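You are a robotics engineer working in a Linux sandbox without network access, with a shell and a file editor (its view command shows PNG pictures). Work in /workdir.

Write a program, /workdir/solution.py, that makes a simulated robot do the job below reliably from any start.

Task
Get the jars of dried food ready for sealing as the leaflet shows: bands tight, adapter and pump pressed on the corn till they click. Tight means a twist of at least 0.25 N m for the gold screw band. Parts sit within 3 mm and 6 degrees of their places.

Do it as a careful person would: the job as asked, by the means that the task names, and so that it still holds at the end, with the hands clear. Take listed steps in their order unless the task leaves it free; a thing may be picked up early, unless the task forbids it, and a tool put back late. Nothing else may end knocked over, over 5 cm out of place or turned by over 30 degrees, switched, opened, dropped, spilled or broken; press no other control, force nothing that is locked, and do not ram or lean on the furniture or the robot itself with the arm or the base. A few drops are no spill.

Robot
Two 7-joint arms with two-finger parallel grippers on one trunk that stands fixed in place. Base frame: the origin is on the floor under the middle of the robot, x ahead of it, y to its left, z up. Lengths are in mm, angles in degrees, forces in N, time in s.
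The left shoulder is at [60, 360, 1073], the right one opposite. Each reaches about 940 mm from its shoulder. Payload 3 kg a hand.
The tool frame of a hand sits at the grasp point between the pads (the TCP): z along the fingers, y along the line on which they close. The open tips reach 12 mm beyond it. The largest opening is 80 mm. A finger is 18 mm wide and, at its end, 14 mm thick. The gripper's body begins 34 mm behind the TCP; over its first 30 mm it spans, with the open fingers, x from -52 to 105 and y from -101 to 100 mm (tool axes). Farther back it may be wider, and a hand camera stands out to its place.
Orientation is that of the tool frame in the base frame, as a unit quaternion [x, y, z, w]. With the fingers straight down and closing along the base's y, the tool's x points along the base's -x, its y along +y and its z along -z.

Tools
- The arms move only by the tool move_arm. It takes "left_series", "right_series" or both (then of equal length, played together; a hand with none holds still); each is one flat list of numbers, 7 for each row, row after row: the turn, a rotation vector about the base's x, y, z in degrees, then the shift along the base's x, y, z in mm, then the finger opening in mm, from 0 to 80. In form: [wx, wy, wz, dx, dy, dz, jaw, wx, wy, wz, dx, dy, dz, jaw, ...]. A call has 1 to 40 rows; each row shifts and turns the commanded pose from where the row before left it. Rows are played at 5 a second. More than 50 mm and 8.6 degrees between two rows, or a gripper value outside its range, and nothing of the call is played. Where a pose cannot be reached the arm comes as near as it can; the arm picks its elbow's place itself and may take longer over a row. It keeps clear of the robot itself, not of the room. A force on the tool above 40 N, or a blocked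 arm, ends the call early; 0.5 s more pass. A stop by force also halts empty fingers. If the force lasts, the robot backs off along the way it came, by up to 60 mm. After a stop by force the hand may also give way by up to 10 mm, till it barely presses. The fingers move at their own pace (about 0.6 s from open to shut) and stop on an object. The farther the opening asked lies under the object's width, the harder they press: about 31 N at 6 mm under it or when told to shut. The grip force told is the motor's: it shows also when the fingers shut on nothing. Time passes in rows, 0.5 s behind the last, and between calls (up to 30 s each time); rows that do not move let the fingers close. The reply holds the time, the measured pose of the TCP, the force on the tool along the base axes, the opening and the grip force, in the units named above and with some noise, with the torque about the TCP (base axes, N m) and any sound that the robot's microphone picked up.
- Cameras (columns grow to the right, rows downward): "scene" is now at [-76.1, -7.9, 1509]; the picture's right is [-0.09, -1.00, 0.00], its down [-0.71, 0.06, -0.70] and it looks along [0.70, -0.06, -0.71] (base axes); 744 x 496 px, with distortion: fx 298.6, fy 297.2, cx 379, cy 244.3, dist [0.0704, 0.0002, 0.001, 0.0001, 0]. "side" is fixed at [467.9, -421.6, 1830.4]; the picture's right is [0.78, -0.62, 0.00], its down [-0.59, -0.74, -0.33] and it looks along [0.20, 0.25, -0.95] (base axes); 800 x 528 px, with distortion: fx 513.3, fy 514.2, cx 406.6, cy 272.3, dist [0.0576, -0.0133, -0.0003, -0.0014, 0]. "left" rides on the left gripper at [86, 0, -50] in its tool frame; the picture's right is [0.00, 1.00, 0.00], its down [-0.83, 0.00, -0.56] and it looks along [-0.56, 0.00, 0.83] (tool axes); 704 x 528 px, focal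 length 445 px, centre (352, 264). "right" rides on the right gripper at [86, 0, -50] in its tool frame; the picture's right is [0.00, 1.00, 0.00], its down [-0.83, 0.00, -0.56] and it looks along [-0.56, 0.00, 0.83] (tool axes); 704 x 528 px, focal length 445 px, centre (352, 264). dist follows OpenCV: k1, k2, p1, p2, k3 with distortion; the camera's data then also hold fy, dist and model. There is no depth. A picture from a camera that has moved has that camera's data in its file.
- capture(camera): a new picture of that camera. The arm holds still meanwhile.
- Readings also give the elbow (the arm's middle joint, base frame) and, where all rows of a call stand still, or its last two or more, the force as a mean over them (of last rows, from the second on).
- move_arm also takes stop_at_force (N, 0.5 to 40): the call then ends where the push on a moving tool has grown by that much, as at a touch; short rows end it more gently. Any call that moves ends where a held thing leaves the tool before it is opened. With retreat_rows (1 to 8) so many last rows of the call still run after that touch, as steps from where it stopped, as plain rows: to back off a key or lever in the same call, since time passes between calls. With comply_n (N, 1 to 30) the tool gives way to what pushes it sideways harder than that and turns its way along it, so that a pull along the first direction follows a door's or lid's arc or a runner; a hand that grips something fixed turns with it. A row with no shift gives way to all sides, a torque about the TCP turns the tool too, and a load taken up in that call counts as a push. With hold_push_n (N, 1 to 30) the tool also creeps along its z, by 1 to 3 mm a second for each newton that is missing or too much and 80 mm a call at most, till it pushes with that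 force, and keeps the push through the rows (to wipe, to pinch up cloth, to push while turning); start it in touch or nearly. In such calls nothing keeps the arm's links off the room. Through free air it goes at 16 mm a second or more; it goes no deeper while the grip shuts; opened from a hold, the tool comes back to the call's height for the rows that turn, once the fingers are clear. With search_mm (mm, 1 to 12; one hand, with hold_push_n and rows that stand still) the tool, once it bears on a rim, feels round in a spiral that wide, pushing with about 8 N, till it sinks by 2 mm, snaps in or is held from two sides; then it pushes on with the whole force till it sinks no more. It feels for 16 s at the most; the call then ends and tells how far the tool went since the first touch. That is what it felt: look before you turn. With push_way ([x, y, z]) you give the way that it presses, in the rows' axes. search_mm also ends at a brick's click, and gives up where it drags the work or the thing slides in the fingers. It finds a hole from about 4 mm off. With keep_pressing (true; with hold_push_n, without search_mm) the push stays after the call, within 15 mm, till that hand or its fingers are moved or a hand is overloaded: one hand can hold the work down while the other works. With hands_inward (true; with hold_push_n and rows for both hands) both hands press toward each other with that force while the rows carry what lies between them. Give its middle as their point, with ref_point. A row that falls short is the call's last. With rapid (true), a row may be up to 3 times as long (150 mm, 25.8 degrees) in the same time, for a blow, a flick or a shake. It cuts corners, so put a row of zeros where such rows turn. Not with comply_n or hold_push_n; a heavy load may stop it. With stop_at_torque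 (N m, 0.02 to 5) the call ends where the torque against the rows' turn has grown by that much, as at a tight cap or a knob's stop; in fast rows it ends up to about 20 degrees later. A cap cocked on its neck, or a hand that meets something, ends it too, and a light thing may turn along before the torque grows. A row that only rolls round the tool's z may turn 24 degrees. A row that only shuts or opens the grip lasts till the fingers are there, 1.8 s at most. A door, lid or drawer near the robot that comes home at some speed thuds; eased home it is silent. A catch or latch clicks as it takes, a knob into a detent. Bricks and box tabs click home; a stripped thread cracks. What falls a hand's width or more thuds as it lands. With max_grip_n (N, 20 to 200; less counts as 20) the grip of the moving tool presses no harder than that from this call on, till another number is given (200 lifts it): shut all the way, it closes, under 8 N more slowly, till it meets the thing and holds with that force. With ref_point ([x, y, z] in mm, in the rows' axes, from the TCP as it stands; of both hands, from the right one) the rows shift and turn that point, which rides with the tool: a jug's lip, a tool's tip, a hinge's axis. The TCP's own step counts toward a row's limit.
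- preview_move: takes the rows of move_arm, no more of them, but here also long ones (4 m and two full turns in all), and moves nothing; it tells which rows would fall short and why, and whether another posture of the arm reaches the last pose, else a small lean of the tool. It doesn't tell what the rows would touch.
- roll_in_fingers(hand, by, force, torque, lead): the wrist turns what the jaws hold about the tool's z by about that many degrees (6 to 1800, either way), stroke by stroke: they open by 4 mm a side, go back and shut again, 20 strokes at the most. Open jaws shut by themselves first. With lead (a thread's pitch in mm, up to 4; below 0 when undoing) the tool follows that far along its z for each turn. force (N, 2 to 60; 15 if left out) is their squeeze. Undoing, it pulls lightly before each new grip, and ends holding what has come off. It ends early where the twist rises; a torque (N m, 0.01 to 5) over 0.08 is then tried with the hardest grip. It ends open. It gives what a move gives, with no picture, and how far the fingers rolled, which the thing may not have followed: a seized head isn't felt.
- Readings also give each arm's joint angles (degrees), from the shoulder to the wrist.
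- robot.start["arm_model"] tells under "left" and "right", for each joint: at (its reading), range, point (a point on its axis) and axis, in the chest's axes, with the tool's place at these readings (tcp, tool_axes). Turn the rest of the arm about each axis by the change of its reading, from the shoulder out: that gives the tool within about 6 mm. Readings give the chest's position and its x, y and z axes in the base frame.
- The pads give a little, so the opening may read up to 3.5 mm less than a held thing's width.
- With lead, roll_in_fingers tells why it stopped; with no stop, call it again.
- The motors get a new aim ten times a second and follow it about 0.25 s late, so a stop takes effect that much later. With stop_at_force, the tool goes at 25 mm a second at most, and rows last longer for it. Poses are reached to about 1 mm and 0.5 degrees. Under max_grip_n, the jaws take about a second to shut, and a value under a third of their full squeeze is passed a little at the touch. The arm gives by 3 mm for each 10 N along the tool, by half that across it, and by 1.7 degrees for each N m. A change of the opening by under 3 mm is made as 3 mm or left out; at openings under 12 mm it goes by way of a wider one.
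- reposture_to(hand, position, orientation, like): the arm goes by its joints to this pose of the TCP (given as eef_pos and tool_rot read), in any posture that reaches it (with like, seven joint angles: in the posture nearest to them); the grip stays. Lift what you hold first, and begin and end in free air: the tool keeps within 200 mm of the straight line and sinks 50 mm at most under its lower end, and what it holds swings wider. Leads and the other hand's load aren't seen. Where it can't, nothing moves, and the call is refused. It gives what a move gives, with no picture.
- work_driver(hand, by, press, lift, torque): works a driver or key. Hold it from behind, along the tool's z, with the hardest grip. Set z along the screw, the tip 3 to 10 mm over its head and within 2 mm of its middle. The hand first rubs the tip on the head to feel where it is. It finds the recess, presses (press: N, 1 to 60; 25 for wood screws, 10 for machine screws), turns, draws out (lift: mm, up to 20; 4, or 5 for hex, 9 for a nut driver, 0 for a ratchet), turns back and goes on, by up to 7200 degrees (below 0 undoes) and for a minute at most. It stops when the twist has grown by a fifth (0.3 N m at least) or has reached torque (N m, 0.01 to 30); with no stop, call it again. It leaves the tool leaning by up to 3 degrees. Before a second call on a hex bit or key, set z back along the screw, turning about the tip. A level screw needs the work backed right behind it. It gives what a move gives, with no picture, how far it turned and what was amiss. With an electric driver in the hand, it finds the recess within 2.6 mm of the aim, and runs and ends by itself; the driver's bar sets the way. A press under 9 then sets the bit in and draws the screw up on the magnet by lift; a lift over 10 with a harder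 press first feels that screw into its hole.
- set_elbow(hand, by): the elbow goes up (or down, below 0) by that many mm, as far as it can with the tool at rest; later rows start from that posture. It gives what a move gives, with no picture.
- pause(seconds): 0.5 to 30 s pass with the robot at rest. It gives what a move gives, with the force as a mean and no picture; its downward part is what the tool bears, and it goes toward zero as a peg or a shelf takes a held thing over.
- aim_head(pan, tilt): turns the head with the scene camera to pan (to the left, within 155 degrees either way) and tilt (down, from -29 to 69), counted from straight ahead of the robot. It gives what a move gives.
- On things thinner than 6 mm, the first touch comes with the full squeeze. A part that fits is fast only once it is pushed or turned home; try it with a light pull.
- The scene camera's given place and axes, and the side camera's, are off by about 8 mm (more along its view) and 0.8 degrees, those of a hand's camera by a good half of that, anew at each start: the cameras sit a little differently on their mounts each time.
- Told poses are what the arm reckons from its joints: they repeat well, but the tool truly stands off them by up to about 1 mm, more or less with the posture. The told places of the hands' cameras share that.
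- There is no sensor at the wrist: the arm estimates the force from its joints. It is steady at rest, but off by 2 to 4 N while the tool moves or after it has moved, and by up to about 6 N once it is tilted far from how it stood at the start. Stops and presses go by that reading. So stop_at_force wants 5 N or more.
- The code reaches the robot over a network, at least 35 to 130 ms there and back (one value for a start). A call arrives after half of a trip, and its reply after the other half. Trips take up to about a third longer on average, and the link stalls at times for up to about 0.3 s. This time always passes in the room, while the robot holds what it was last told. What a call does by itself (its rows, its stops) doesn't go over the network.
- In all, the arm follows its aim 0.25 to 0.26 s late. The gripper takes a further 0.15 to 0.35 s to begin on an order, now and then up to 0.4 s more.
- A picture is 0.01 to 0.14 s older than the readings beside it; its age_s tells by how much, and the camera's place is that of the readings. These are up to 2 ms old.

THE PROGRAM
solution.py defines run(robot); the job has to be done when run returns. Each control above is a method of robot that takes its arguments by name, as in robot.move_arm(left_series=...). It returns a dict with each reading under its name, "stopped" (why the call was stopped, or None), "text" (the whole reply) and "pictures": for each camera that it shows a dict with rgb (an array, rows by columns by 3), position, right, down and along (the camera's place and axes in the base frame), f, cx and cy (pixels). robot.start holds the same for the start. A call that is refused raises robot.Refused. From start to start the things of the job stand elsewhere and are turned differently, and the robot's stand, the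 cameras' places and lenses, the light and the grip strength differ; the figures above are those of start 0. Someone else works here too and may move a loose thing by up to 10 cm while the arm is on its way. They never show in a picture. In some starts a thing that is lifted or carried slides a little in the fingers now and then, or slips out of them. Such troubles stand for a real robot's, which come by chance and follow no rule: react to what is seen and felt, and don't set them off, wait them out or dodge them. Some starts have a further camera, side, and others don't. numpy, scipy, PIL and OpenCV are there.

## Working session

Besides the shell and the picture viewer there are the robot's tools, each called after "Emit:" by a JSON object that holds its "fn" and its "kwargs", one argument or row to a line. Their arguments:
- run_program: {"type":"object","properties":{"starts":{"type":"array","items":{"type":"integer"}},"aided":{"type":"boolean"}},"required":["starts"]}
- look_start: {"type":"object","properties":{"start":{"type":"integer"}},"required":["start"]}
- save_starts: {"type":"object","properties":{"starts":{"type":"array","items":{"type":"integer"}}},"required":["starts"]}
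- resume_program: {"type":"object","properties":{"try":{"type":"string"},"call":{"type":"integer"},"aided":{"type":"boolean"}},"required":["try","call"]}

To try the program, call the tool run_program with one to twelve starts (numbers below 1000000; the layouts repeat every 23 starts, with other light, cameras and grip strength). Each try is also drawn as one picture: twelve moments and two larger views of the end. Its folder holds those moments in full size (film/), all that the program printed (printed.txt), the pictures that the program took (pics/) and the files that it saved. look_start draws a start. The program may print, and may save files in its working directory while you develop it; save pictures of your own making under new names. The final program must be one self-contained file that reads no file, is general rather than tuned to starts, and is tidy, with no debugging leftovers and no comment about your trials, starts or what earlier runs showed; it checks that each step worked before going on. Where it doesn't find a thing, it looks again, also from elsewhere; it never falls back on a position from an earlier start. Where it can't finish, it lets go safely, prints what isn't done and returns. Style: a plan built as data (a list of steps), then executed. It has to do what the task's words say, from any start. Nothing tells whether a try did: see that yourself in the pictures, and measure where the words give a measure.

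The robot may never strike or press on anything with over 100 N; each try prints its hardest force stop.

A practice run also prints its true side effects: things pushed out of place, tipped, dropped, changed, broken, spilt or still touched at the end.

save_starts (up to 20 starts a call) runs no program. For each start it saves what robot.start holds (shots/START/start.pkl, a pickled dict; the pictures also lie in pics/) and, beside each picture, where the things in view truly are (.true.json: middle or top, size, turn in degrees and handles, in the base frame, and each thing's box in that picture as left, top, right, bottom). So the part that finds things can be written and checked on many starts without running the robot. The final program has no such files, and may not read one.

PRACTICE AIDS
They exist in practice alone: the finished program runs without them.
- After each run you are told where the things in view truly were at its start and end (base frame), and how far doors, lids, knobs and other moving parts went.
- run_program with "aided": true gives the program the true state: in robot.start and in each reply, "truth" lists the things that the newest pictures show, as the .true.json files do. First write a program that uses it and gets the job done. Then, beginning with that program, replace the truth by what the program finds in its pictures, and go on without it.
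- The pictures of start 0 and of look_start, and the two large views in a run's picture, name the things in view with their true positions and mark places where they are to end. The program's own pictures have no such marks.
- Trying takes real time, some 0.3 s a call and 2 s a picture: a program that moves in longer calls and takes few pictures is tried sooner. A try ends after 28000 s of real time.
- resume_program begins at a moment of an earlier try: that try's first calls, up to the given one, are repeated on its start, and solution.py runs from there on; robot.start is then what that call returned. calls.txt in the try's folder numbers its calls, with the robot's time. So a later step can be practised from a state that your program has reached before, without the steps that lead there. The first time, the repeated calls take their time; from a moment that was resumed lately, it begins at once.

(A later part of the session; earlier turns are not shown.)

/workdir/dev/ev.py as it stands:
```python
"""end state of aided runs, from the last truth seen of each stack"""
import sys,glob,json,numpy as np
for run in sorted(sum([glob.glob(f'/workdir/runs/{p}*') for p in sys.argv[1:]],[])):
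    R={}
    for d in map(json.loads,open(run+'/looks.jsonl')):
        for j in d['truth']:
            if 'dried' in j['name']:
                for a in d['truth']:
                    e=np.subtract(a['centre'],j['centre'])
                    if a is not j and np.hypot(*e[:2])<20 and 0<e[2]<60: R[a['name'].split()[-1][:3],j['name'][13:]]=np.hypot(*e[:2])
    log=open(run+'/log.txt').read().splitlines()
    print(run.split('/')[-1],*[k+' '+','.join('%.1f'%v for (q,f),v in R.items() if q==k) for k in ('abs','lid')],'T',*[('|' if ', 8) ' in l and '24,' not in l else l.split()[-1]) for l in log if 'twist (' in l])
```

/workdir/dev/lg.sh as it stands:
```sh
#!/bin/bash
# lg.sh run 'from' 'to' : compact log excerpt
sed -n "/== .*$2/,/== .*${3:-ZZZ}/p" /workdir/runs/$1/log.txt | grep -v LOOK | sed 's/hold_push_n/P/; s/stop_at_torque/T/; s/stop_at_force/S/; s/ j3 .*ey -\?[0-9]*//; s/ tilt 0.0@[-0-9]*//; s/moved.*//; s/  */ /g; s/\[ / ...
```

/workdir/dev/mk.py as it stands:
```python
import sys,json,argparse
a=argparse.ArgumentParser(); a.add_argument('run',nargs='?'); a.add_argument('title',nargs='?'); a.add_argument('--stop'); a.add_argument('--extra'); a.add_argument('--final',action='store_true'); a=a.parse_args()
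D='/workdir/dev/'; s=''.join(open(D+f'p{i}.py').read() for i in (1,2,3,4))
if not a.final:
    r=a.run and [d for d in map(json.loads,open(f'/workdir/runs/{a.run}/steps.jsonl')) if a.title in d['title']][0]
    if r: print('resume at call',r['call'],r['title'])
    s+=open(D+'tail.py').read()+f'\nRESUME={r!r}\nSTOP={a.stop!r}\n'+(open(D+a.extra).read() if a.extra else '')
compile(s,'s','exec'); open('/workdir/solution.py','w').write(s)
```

Emit:
{"fn": "run_program", "kwargs": {
  "starts": [30,45,34,36,37,38,39,42],
  "aided": true
}}

```text
start 30: the program ran to its end; ended at 785 s after 391 calls; force stops 0; side effects: none; picture: runs/050_start30/film.png
truly, at the start (base frame, mm): jar holder middle [729.0, -15.0, 758.0], turned -84.0 degrees; jar of dried corn middle [656.0, 214.0, 793.0], turned 98.0 degrees; oxygen absorber middle [603.0, 429.0, 752.0], turned -6.0 degrees; gold jar lid middle [651.0, -216.0, 758.0], turned -90.0 degrees; jar of dried peas middle [646.0, 317.0, 793.0], turned 43.0 degrees; oxygen absorber middle [673.0, 406.0, 752.0], turned -102.0 degrees; gold jar lid middle [650.0, -316.0, 758.0], turned -90.0 degrees; jar of dried carrots middle [753.0, 201.0, 793.0], turned -88.0 degrees; oxygen absorber middle [770.0, 407.0, 752.0], turned -88.0 degrees; gold jar lid middle [755.0, -217.0, 758.0], turned -90.0 degrees; jar of dried beets middle [749.0, 301.0, 793.0], turned -88.0 degrees; oxygen absorber middle [882.0, 325.0, 752.0], turned -136.0 degrees; gold jar lid middle [754.0, -317.0, 758.0], turned -90.0 degrees; gold screw band middle [650.0, -416.0, 753.0], turned -90.0 degrees; gold screw band middle [754.0, -417.0, 753.0], turned -90.0 degrees; gold screw band middle [858.0, -418.0, 753.0], turned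 -90.0 degrees
truly, at the end (base frame, mm): jar holder middle [680.0, -22.0, 758.0], turned -84.0 degrees; jar of dried corn middle [631.0, -85.0, 808.0], turned 17.0 degrees; oxygen absorber middle [734.0, 41.0, 835.0], turned -27.0 degrees; gold jar lid middle [745.0, -73.0, 857.0], turned -122.0 degrees; jar of dried peas middle [621.0, 30.0, 808.0], turned -7.0 degrees; oxygen absorber middle [630.0, -84.0, 835.0], turned -162.0 degrees; gold jar lid middle [630.0, -85.0, 857.0], turned -72.0 degrees; jar of dried carrots middle [734.0, 41.0, 808.0], turned -50.0 degrees; oxygen absorber middle [620.0, 30.0, 835.0], turned -59.0 degrees; gold jar lid middle [734.0, 41.0, 857.0], turned -51.0 degrees; jar of dried beets middle [745.0, -73.0, 808.0], turned 92.0 degrees; oxygen absorber middle [746.0, -73.0, 835.0], turned 168.0 degrees; gold jar lid middle [621.0, 30.0, 857.0], turned -114.0 degrees; gold screw band middle [734.0, 41.0, 852.0], turned 61.0 degrees; gold screw band middle [621.0, 30.0, 852.0], turned -37.0 degrees; gold screw band middle [745.0, -73.0, 852.0], turned -25.0 degrees
The jars are ready for sealing.

start 45: the program ran to its end; ended at 828 s after 399 calls; force stops 0; side effects: none; picture: runs/050_start45/film.png
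truly, at the start (base frame, mm): jar holder middle [821.0, -160.0, 758.0], turned -176.0 degrees; jar of dried corn middle [641.0, 35.0, 793.0], turned -90.0 degrees; oxygen absorber middle [645.0, 223.0, 752.0], turned 82.0 degrees; gold jar lid middle [621.0, -374.0, 758.0], turned -86.0 degrees; jar of dried peas middle [641.0, 135.0, 793.0], turned -90.0 degrees; oxygen absorber middle [700.0, 240.0, 752.0], turned -90.0 degrees; gold jar lid middle [628.0, -473.0, 758.0], turned -86.0 degrees; jar of dried carrots middle [745.0, 35.0, 793.0], turned -90.0 degrees; oxygen absorber middle [759.0, 253.0, 752.0], turned -10.0 degrees; gold jar lid middle [724.0, -366.0, 758.0], turned -86.0 degrees; jar of dried beets middle [745.0, 135.0, 793.0], turned -90.0 degrees; oxygen absorber middle [873.0, 252.0, 752.0], turned 110.0 degrees; gold jar lid middle [732.0, -465.0, 758.0], turned -86.0 degrees; gold screw band middle [636.0, -573.0, 753.0], turned -86.0 degrees; gold screw band middle [740.0, -565.0, 753.0], turned -86.0 degrees; gold screw band middle [860.0, -511.0, 753.0], turned -137.0 degrees
truly, at the end (base frame, mm): jar holder middle [648.0, -150.0, 758.0], turned -178.0 degrees; jar of dried corn middle [588.0, -96.0, 808.0], turned -81.0 degrees; oxygen absorber middle [704.0, -93.0, 835.0], turned 155.0 degrees; gold jar lid middle [592.0, -212.0, 857.0], turned 164.0 degrees; jar of dried peas middle [704.0, -94.0, 808.0], turned 144.0 degrees; oxygen absorber middle [589.0, -97.0, 835.0], turned -101.0 degrees; gold jar lid middle [589.0, -97.0, 857.0], turned -77.0 degrees; jar of dried carrots middle [707.0, -208.0, 808.0], turned -167.0 degrees; oxygen absorber middle [707.0, -209.0, 835.0], turned -166.0 degrees; gold jar lid middle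 [706.0, -208.0, 857.0], turned 177.0 degrees; jar of dried beets middle [592.0, -212.0, 808.0], turned 80.0 degrees; oxygen absorber middle [591.0, -213.0, 835.0], turned 170.0 degrees; gold jar lid middle [704.0, -94.0, 857.0], turned -114.0 degrees; gold screw band middle [707.0, -208.0, 852.0], turned 73.0 degrees; gold screw band middle [704.0, -94.0, 852.0], turned -46.0 degrees; gold screw band middle [592.0, -212.0, 852.0], turned -32.0 degrees
The jars are ready for sealing.

start 34: the program ran to its end; ended at 766 s after 367 calls; force stops 0; side effects: none; picture: runs/050_start34/film.png
truly, at the start (base frame, mm): jar holder middle [685.0, -70.0, 758.0], turned -84.0 degrees; jar of dried corn middle [591.0, 135.0, 793.0], turned -90.0 degrees; oxygen absorber middle [559.0, 356.0, 752.0], turned 108.0 degrees; gold jar lid middle [602.0, -279.0, 758.0], turned -89.0 degrees; jar of dried peas middle [591.0, 235.0, 793.0], turned -90.0 degrees; oxygen absorber middle [620.0, 361.0, 752.0], turned 87.0 degrees; gold jar lid middle [604.0, -379.0, 758.0], turned -89.0 degrees; jar of dried carrots middle [695.0, 135.0, 793.0], turned -90.0 degrees; oxygen absorber middle [762.0, 343.0, 752.0], turned -163.0 degrees; gold jar lid middle [706.0, -276.0, 758.0], turned -89.0 degrees; jar of dried beets middle [695.0, 235.0, 793.0], turned -90.0 degrees; oxygen absorber middle [812.0, 273.0, 752.0], turned -8.0 degrees; gold jar lid middle [708.0, -376.0, 758.0], turned -89.0 degrees; gold screw band middle [607.0, -479.0, 753.0], turned -89.0 degrees; gold screw band middle [711.0, -476.0, 753.0], turned -89.0 degrees; gold screw band middle [815.0, -473.0, 753.0], turned -89.0 degrees
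truly, at the end (base frame, mm): jar holder middle [685.0, -70.0, 758.0], turned -84.0 degrees; jar of dried corn middle [636.0, -132.0, 808.0], turned -139.0 degrees; oxygen absorber middle [750.0, -121.0, 835.0], turned -85.0 degrees; gold jar lid middle [750.0, -121.0, 857.0], turned 159.0 degrees; jar of dried peas middle [625.0, -19.0, 808.0], turned -146.0 degrees; oxygen absorber middle [740.0, -7.0, 835.0], turned 101.0 degrees; gold jar lid middle [740.0, -7.0, 857.0], turned -106.0 degrees; jar of dried carrots middle [740.0, -7.0, 808.0], turned 163.0 degrees; oxygen absorber middle [637.0, -132.0, 835.0], turned -163.0 degrees; gold jar lid middle [636.0, -133.0, 857.0], turned -109.0 degrees; jar of dried beets middle [750.0, -121.0, 808.0], turned 87.0 degrees; oxygen absorber middle [624.0, -19.0, 835.0], turned -105.0 degrees; gold jar lid middle [625.0, -19.0, 857.0], turned -117.0 degrees; gold screw band middle [750.0, -121.0, 852.0], turned 49.0 degrees; gold screw band middle [625.0, -19.0, 852.0], turned -40.0 degrees; gold screw band middle [740.0, -7.0, 852.0], turned 59.0 degrees
The jars are ready for sealing.

start 36: the program ran to its end; ended at 1141 s after 504 calls; force stops 0; side effects: none; picture: runs/050_start36/film.png
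truly, at the start (base frame, mm): jar holder middle [817.0, -123.0, 758.0], turned -90.0 degrees; jar of dried corn middle [641.0, 85.0, 793.0], turned -90.0 degrees; oxygen absorber middle [605.0, 307.0, 752.0], turned -130.0 degrees; gold jar lid middle [636.0, -309.0, 758.0], turned -92.0 degrees; jar of dried peas middle [641.0, 185.0, 793.0], turned -90.0 degrees; oxygen absorber middle [703.0, 263.0, 752.0], turned -11.0 degrees; gold jar lid middle [632.0, -408.0, 758.0], turned -92.0 degrees; jar of dried carrots middle [745.0, 85.0, 793.0], turned -90.0 degrees; oxygen absorber middle [771.0, 263.0, 752.0], turned 20.0 degrees; gold jar lid middle [740.0, -312.0, 758.0], turned -92.0 degrees; jar of dried beets middle [745.0, 185.0, 793.0], turned -90.0 degrees; oxygen absorber middle [858.0, 220.0, 752.0], turned -162.0 degrees; gold jar lid middle [736.0, -412.0, 758.0], turned -92.0 degrees; gold screw band middle [628.0, -508.0, 753.0], turned -92.0 degrees; gold screw band middle [728.0, -502.0, 753.0], turned 74.0 degrees; gold screw band middle [836.0, -516.0, 753.0], turned -92.0 degrees
truly, at the end (base frame, mm): jar holder middle [684.0, -97.0, 758.0], turned -90.0 degrees; jar of dried corn middle [630.0, -155.0, 808.0], turned 143.0 degrees; oxygen absorber middle [743.0, -155.0, 835.0], turned 45.0 degrees; gold jar lid middle [743.0, -154.0, 857.0], turned -116.0 degrees; jar of dried peas middle [631.0, -38.0, 808.0], turned -142.0 degrees; oxygen absorber middle [629.0, -155.0, 835.0], turned 9.0 degrees; gold jar lid middle [630.0, -155.0, 857.0], turned -72.0 degrees; jar of dried carrots middle [746.0, -40.0, 808.0], turned 179.0 degrees; oxygen absorber middle [631.0, -39.0, 835.0], turned -22.0 degrees; gold jar lid middle [746.0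, -39.0, 857.0], turned -128.0 degrees; jar of dried beets middle [744.0, -154.0, 808.0], turned 89.0 degrees; oxygen absorber middle [745.0, -40.0, 835.0], turned 173.0 degrees; gold jar lid middle [631.0, -38.0, 857.0], turned -114.0 degrees; gold screw band middle [746.0, -40.0, 852.0], turned -23.0 degrees; gold screw band middle [631.0, -38.0, 852.0], turned 136.0 degrees; gold screw band middle [744.0, -154.0, 852.0], turned -31.0 degrees
stand the corn in the holder: the corn slipped out of the fingers
stand the corn in the holder: the jaws shut to 0 mm instead of 65 mm
stand the beets in the holder: the beets slipped out of the fingers
press the pump into the adapter: the pump slipped out of the fingers
The jars are ready for sealing.

start 37: the program ran to its end; ended at 844 s after 410 calls; force stops 0; side effects: none; picture: runs/050_start37/film.png
truly, at the start (base frame, mm): jar holder middle [740.0, -66.0, 758.0], turned -176.0 degrees; jar of dried corn middle [604.0, 143.0, 793.0], turned -91.0 degrees; oxygen absorber middle [587.0, 333.0, 752.0], turned -173.0 degrees; gold jar lid middle [595.0, -266.0, 758.0], turned -89.0 degrees; jar of dried peas middle [605.0, 243.0, 793.0], turned -91.0 degrees; oxygen absorber middle [665.0, 366.0, 752.0], turned -67.0 degrees; gold jar lid middle [596.0, -366.0, 758.0], turned -89.0 degrees; jar of dried carrots middle [708.0, 142.0, 793.0], turned -91.0 degrees; oxygen absorber middle [736.0, 346.0, 752.0], turned -91.0 degrees; gold jar lid middle [699.0, -265.0, 758.0], turned -89.0 degrees; jar of dried beets middle [709.0, 242.0, 793.0], turned -91.0 degrees; oxygen absorber middle [815.0, 285.0, 752.0], turned -127.0 degrees; gold jar lid middle [700.0, -365.0, 758.0], turned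 -89.0 degrees; gold screw band middle [598.0, -466.0, 753.0], turned -89.0 degrees; gold screw band middle [702.0, -465.0, 753.0], turned -89.0 degrees; gold screw band middle [826.0, -410.0, 753.0], turned 58.0 degrees
truly, at the end (base frame, mm): jar holder middle [706.0, -61.0, 758.0], turned -177.0 degrees; jar of dried corn middle [644.0, -10.0, 808.0], turned -110.0 degrees; oxygen absorber middle [644.0, -10.0, 835.0], turned 148.0 degrees; gold jar lid middle [651.0, -125.0, 857.0], turned -110.0 degrees; jar of dried peas middle [760.0, -4.0, 808.0], turned 145.0 degrees; oxygen absorber middle [765.0, -118.0, 835.0], turned 141.0 degrees; gold jar lid middle [645.0, -10.0, 857.0], turned -69.0 degrees; jar of dried carrots middle [766.0, -118.0, 808.0], turned 118.0 degrees; oxygen absorber middle [760.0, -5.0, 835.0], turned -81.0 degrees; gold jar lid middle [766.0, -118.0, 857.0], turned -121.0 degrees; jar of dried beets middle [651.0, -125.0, 808.0], turned 169.0 degrees; oxygen absorber middle [649.0, -125.0, 835.0], turned -176.0 degrees; gold jar lid middle [760.0, -4.0, 857.0], turned -20.0 degrees; gold screw band middle [651.0, -125.0, 852.0], turned -26.0 degrees; gold screw band middle [766.0, -118.0, 852.0], turned -36.0 degrees; gold screw band middle [760.0, -4.0, 852.0], turned -98.0 degrees
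stand the peas in the holder: the jaws shut to 4 mm instead of 65 mm
The jars are ready for sealing.

start 38: the program ran to its end; ended at 968 s after 490 calls; force stops 0; side effects: none; picture: runs/050_start38/film.png
truly, at the start (base frame, mm): jar holder middle [740.0, -67.0, 758.0], turned -94.0 degrees; jar of dried corn middle [591.0, 135.0, 793.0], turned -90.0 degrees; oxygen absorber middle [580.0, 340.0, 752.0], turned -90.0 degrees; gold jar lid middle [598.0, -262.0, 758.0], turned -92.0 degrees; jar of dried peas middle [569.0, 263.0, 793.0], turned -105.0 degrees; oxygen absorber middle [656.0, 366.0, 752.0], turned -149.0 degrees; gold jar lid middle [595.0, -362.0, 758.0], turned -92.0 degrees; jar of dried carrots middle [695.0, 135.0, 793.0], turned -90.0 degrees; oxygen absorber middle [756.0, 356.0, 752.0], turned -39.0 degrees; gold jar lid middle [702.0, -266.0, 758.0], turned -92.0 degrees; jar of dried beets middle [694.0, 274.0, 793.0], turned 170.0 degrees; oxygen absorber middle [821.0, 334.0, 752.0], turned -172.0 degrees; gold jar lid middle [699.0, -366.0, 758.0], turned -92.0 degrees; gold screw band middle [591.0, -462.0, 753.0], turned -92.0 degrees; gold screw band middle [695.0, -466.0, 753.0], turned -92.0 degrees; gold screw band middle [817.0, -395.0, 753.0], turned 66.0 degrees
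truly, at the end (base frame, mm): jar holder middle [702.0, -66.0, 758.0], turned -95.0 degrees; jar of dried corn middle [643.0, -120.0, 808.0], turned -141.0 degrees; oxygen absorber middle [767.0, -15.0, 835.0], turned -46.0 degrees; gold jar lid middle [757.0, -128.0, 857.0], turned -155.0 degrees; jar of dried peas middle [653.0, -4.0, 808.0], turned -168.0 degrees; oxygen absorber middle [758.0, -128.0, 835.0], turned 40.0 degrees; gold jar lid middle [643.0, -120.0, 857.0], turned -82.0 degrees; jar of dried carrots middle [767.0, -15.0, 808.0], turned 156.0 degrees; oxygen absorber middle [654.0, -5.0, 835.0], turned -22.0 degrees; gold jar lid middle [767.0, -15.0, 857.0], turned -108.0 degrees; jar of dried beets middle [757.0, -128.0, 808.0], turned -55.0 degrees; oxygen absorber middle [643.0, -121.0, 835.0], turned 138.0 degrees; gold jar lid middle [653.0, -4.0, 857.0], turned -124.0 degrees; gold screw band middle [757.0, -128.0, 852.0], turned -71.0 degrees; gold screw band middle [653.0, -4.0, 852.0], turned -53.0 degrees; gold screw band middle [767.0, -15.0, 852.0], turned -72.0 degrees
screw a band on the peas: the band does not go down to its seat
screw a band on the carrots: the band is not to be seen on the jar
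The jars are ready for sealing.

start 39: the program ran to its end; ended at 845 s after 407 calls; force stops 0; side effects: none; picture: runs/050_start39/film.png
truly, at the start (base frame, mm): jar holder middle [775.0, -177.0, 758.0], turned -95.0 degrees; jar of dried corn middle [654.0, 38.0, 793.0], turned -86.0 degrees; oxygen absorber middle [622.0, 210.0, 752.0], turned -28.0 degrees; gold jar lid middle [641.0, -375.0, 758.0], turned -90.0 degrees; jar of dried peas middle [647.0, 138.0, 793.0], turned -86.0 degrees; oxygen absorber middle [664.0, 271.0, 752.0], turned -173.0 degrees; gold jar lid middle [641.0, -475.0, 758.0], turned -90.0 degrees; jar of dried carrots middle [757.0, 45.0, 793.0], turned -86.0 degrees; oxygen absorber middle [768.0, 251.0, 752.0], turned -86.0 degrees; gold jar lid middle [745.0, -375.0, 758.0], turned -90.0 degrees; jar of dried beets middle [754.0, 174.0, 793.0], turned 180.0 degrees; oxygen absorber middle [864.0, 259.0, 752.0], turned 154.0 degrees; gold jar lid middle [745.0, -475.0, 758.0], turned -90.0 degrees; gold screw band middle [641.0, -575.0, 753.0], turned -90.0 degrees; gold screw band middle [745.0, -575.0, 753.0], turned -90.0 degrees; gold screw band middle [835.0, -523.0, 753.0], turned -170.0 degrees
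truly, at the end (base frame, mm): jar holder middle [644.0, -152.0, 758.0], turned -95.0 degrees; jar of dried corn middle [585.0, -205.0, 808.0], turned -85.0 degrees; oxygen absorber middle [586.0, -205.0, 835.0], turned -77.0 degrees; gold jar lid middle [699.0, -214.0, 857.0], turned -120.0 degrees; jar of dried peas middle [596.0, -90.0, 808.0], turned -76.0 degrees; oxygen absorber middle [699.0, -214.0, 835.0], turned 28.0 degrees; gold jar lid middle [585.0, -205.0, 857.0], turned -79.0 degrees; jar of dried carrots middle [709.0, -101.0, 808.0], turned 120.0 degrees; oxygen absorber middle [596.0, -90.0, 835.0], turned -77.0 degrees; gold jar lid middle [709.0, -101.0, 857.0], turned 146.0 degrees; jar of dried beets middle [699.0, -214.0, 808.0], turned 2.0 degrees; oxygen absorber middle [710.0, -101.0, 835.0], turned 80.0 degrees; gold jar lid middle [596.0, -90.0, 857.0], turned -102.0 degrees; gold screw band middle [699.0, -214.0, 852.0], turned -35.0 degrees; gold screw band middle [596.0, -90.0, 852.0], turned -46.0 degrees; gold screw band middle [709.0, -101.0, 852.0], turned -128.0 degrees
The jars are ready for sealing.

start 42: the program ran to its end; ended at 869 s after 411 calls; force stops 0; side effects: none; picture: runs/050_start42/film.png
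truly, at the start (base frame, mm): jar holder middle [730.0, -71.0, 758.0], turned -80.0 degrees; jar of dried corn middle [641.0, 135.0, 793.0], turned -90.0 degrees; oxygen absorber middle [612.0, 317.0, 752.0], turned -34.0 degrees; gold jar lid middle [641.0, -275.0, 758.0], turned -90.0 degrees; jar of dried peas middle [641.0, 235.0, 793.0], turned -90.0 degrees; oxygen absorber middle [700.0, 340.0, 752.0], turned -90.0 degrees; gold jar lid middle [641.0, -375.0, 758.0], turned -90.0 degrees; jar of dried carrots middle [756.0, 131.0, 793.0], turned -112.0 degrees; oxygen absorber middle [822.0, 316.0, 752.0], turned -121.0 degrees; gold jar lid middle [745.0, -275.0, 758.0], turned -90.0 degrees; jar of dried beets middle [745.0, 235.0, 793.0], turned -90.0 degrees; oxygen absorber middle [889.0, 319.0, 752.0], turned 79.0 degrees; gold jar lid middle [745.0, -375.0, 758.0], turned -90.0 degrees; gold screw band middle [641.0, -475.0, 753.0], turned -90.0 degrees; gold screw band middle [745.0, -475.0, 753.0], turned -90.0 degrees; gold screw band middle [848.0, -460.0, 753.0], turned 4.0 degrees
truly, at the end (base frame, mm): jar holder middle [702.0, -71.0, 758.0], turned -80.0 degrees; jar of dried corn middle [658.0, -138.0, 808.0], turned 100.0 degrees; oxygen absorber middle [750.0, -5.0, 835.0], turned -90.0 degrees; gold jar lid middle [770.0, -117.0, 857.0], turned -104.0 degrees; jar of dried peas middle [638.0, -23.0, 808.0], turned -144.0 degrees; oxygen absorber middle [638.0, -23.0, 835.0], turned -74.0 degrees; gold jar lid middle [658.0, -138.0, 857.0], turned -59.0 degrees; jar of dried carrots middle [751.0, -4.0, 808.0], turned 152.0 degrees; oxygen absorber middle [658.0, -138.0, 835.0], turned 157.0 degrees; gold jar lid middle [752.0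, -4.0, 857.0], turned -47.0 degrees; jar of dried beets middle [770.0, -117.0, 808.0], turned 85.0 degrees; oxygen absorber middle [770.0, -117.0, 835.0], turned -6.0 degrees; gold jar lid middle [638.0, -23.0, 857.0], turned -104.0 degrees; gold screw band middle [751.0, -4.0, 852.0], turned 69.0 degrees; gold screw band middle [638.0, -23.0, 852.0], turned -31.0 degrees; gold screw band middle [770.0, -117.0, 852.0], turned 75.0 degrees
press the pump into the adapter: the pump slipped out of the fingers
The jars are ready for sealing.
```

```bash
cd /workdir/dev; mkdir -p bak050; cp p?.py bak050/; python ev.py 050; F='s/stop_at_force/S/; s/ j3 .*ey -\?[0-9]*//; s/ tilt 0.0@[-0-9]*//; s/  */ /g; s/Tz [-0-9.]*//; s/as was.*//'; for r in 050_start37 050_start36 048_start43; do grep -B6 "TROUBLE the jaws shut" ../runs/$r/log.txt | grep "sight\|force=8" | sed "$F" | cut -c1-120; grep -A30 "TROUBLE the jaws shut" ../runs/$r/log.txt | grep -m1 "survey left" | cut -c1-100;  grep -A60 "TROUBLE the jaws shut" ../runs/$r/log.txt | grep -m1 "sight \(corn\|peas\) \[.* 79" | sed "$F"| cut -c1-80; done; W=110 ./lg.sh 050_start38 'band on the peas' 'band on the carrots' | grep "load\|sight lid\|S=6\|TROUBLE" | sed "$F" | awk 'NR<9 || (NR>26 && NR<40)'
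```

```text
050_start30 abs 1.0,1.4,0.0,1.0 lid 0.0,1.0,0.0,0.0 T | 0.41 | 0.48 | 0.39
050_start34 abs 1.0,1.0,0.0,0.0 lid 0.0,1.0,0.0,0.0 T | 0.48 | 0.57 | 0.31 0.37
050_start36 abs 1.0,1.0,1.0,1.4 lid 0.0,0.0,1.0,1.0 T | 0.57 | 0.35 | 0.59
050_start37 abs 1.0,0.0,1.0,2.0 lid 0.0,1.0,0.0,0.0 T | 0.38 | 0.48 | 0.42
050_start38 abs 1.4,1.0,0.0,1.0 lid 0.0,0.0,0.0,0.0 T | 0.54 | 0.48 | 0.34 0.45
050_start39 abs 0.0,1.0,1.0,0.0 lid 0.0,0.0,0.0,0.0 T | 0.54 | 0.28 0.45 | 0.67
050_start42 abs 0.0,0.0,1.4,0.0 lid 0.0,0.0,1.0,0.0 T | 0.57 | 0.66 | 0.50
050_start45 abs 1.0,1.4,1.0,1.4 lid 0.0,1.4,1.0,0.0 T | 0.54 | 0.53 | 0.56
 sight peas [606. 241.9 793.4] e0.85 c0.71 err [ 1. -1.1 0.4] moved [ 0.9 0.9 -0. ]
 #60 156s l move15 S=8 [606.5 242.4 842.1] F [0 0 0]  w 80.1 
   survey left False stan1.1 pump1.2[853.7 214.6 798.4]@50 abso1.1 abso1.1 abso1.2 peas1.1 corn1.1 b
 sight peas [630.5 261.1 793.4] e0.91 c0.66 err [ 0.5 -1.9 0.4] moved [ 0.8 0.9 
 sight corn [649. 83.8 793.4] e0.87 c0.75 err [-0. 0.8 0.4] moved [-0.2 -0.4 -0. ]
 #101 268s l move15 S=8 [649.4 83.7 841.7] F [0 0 1]  w 79.7 
   survey left False stan1.1 abso1.1 beet1.1 corn1.0 abso1.1 abso1.0 pump1.0[897.2 124.  798.4]@-41 
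 sight corn [661.3 141.7 793.4] e0.80 c0.67 err [0.3 0.7 0.4] moved [ 0.2 -0. 0.
 sight corn [534.4 71.2 793.4] e0.97 c0.71 err [-0.6 0.2 0.4] moved [-0.7 0.2 -0. ]
 #73 185s r move15 S=8 [534.2 70.9 842.1] F [1 1 0]  w 80.0 
   survey left False abso1.2 abso1.1 beet1.2 stan1.2 abso1.1 abso1.1 corn1.1 carr1.0 pump1.1[943.1 2
 sight corn [566.7 97.1 793.4] e0.95 c0.73 err [-0.3 0.1 0.4] moved [-0.1 -0.1 -
 load [-0.7 -0.3 6.6] pitch -0.7 band [667.1 7.6 925.9] tilt 0.7@-0 e0.91 c0.75 err [1.1 -0.4 -1.1]
 sight lid [652.1 -5.8 857.2] e0.72 c0.99 err [0.1 -0.8 0.2] 
 sight lid [652.1 -5.8 857.2] e0.72 c0.99 err [0.1 -0.8 0.2] 
 #246 489s r move3 S=6 [652.4 -5.7 873.4] F [1 -1 2]  w 70.8 row 3 (right): TOUCH 
 #248 492s r move2 S=6 [651.9 -5. 873. ] F [1 0 1]  w 70.6 row 2 (right): TOUCH 
 #250 494s r move2 S=6 [650.8 -6.6 873.2] F [0 0 2]  w 70.6 row 2 (right): TOUCH 
 #252 496s r move2 S=6 [652.5 -5.4 873.4] F [1 -1 2]  w 70.6 row 2 (right): TOUCH 
 #254 498s r move2 S=6 [650.6 -5.6 873.1] F [1 0 3]  w 70.6 row 2 (right): TOUCH 
 #292 538s r move2 S=6 [651.8 -7.7 874.2] F [1 1 1]  w 70.1 row 2 (right): TOUCH 
 !! TROUBLE the band does not go down to its seat
 sight lid [651.2 -4.6 857.2] e1.06 c0.85 err [-1.8 -0.6 0.2] 
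 sight lid [640.2 -119.5 857.2] e0.93 c0.94 err [-1.8 -0.5 0.2] 
 sight lid [766.7 -16.4 857.2] e0.94 c0.21 err [-1.3 -1.4 0.2] 
 sight lid [756.5 -130.6 857.2] e0.98 c0.48 err [-1.5 -1.6 0.2] 
 load [-0.3 -0.6 12.1] pitch 0.5 band [666.7 6.2 919.6] tilt 1.3@-150 e0.83 c0.79 err [1.7 -0.8 -0.4]
 sight lid [653.5 -5.2 857.2] e0.65 c0.99 err [0.5 -1.2 0.2] 
 sight lid [653.5 -5.2 857.2] e0.65 c0.99 err [0.5 -1.2 0.2] 
 #308 584s r move3 S=6 [653.8 -4.4 878.9] F [2 -1 2]  w 70.1 row 3 (right): TOUCH 
 #310 587s r move2 S=6 [653.2 -4. 879. ] F [1 0 2]  w 70.1 row 2 (right): TOUCH 
 #312 589s r move2 S=6 [653.3 -5.1 879.2] F [0 0 2]  w 70.1 row 2 (right): TOUCH 
 #314 591s r move2 S=6 [653.6 -3.6 879. ] F [0 0 2]  w 70.1 row 2 (right): TOUCH 
```

```bash
cd /workdir/dev; python mk.py --final; awk 'length>100{print FNR": "length}' ../solution.py; grep -n -i "open(\|truth\|SPY\|trial\|start [0-9]\|debug\|imwrite\|print(" ../solution.py; wc -l ../solution.py; md5sum ../solution.py
```

```text
1362:        print("Not to be seen: " + ", ".join(missing.elements()))
1785:            print(f"{step.title}: {trouble}")
1795:        print("Not done: " + "; ".join(step.title for step in undone))
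1797:        print("The jars are ready for sealing.")
1797 ../solution.py
a0abea5c2ea7bad759498ae309975758  ../solution.py
```

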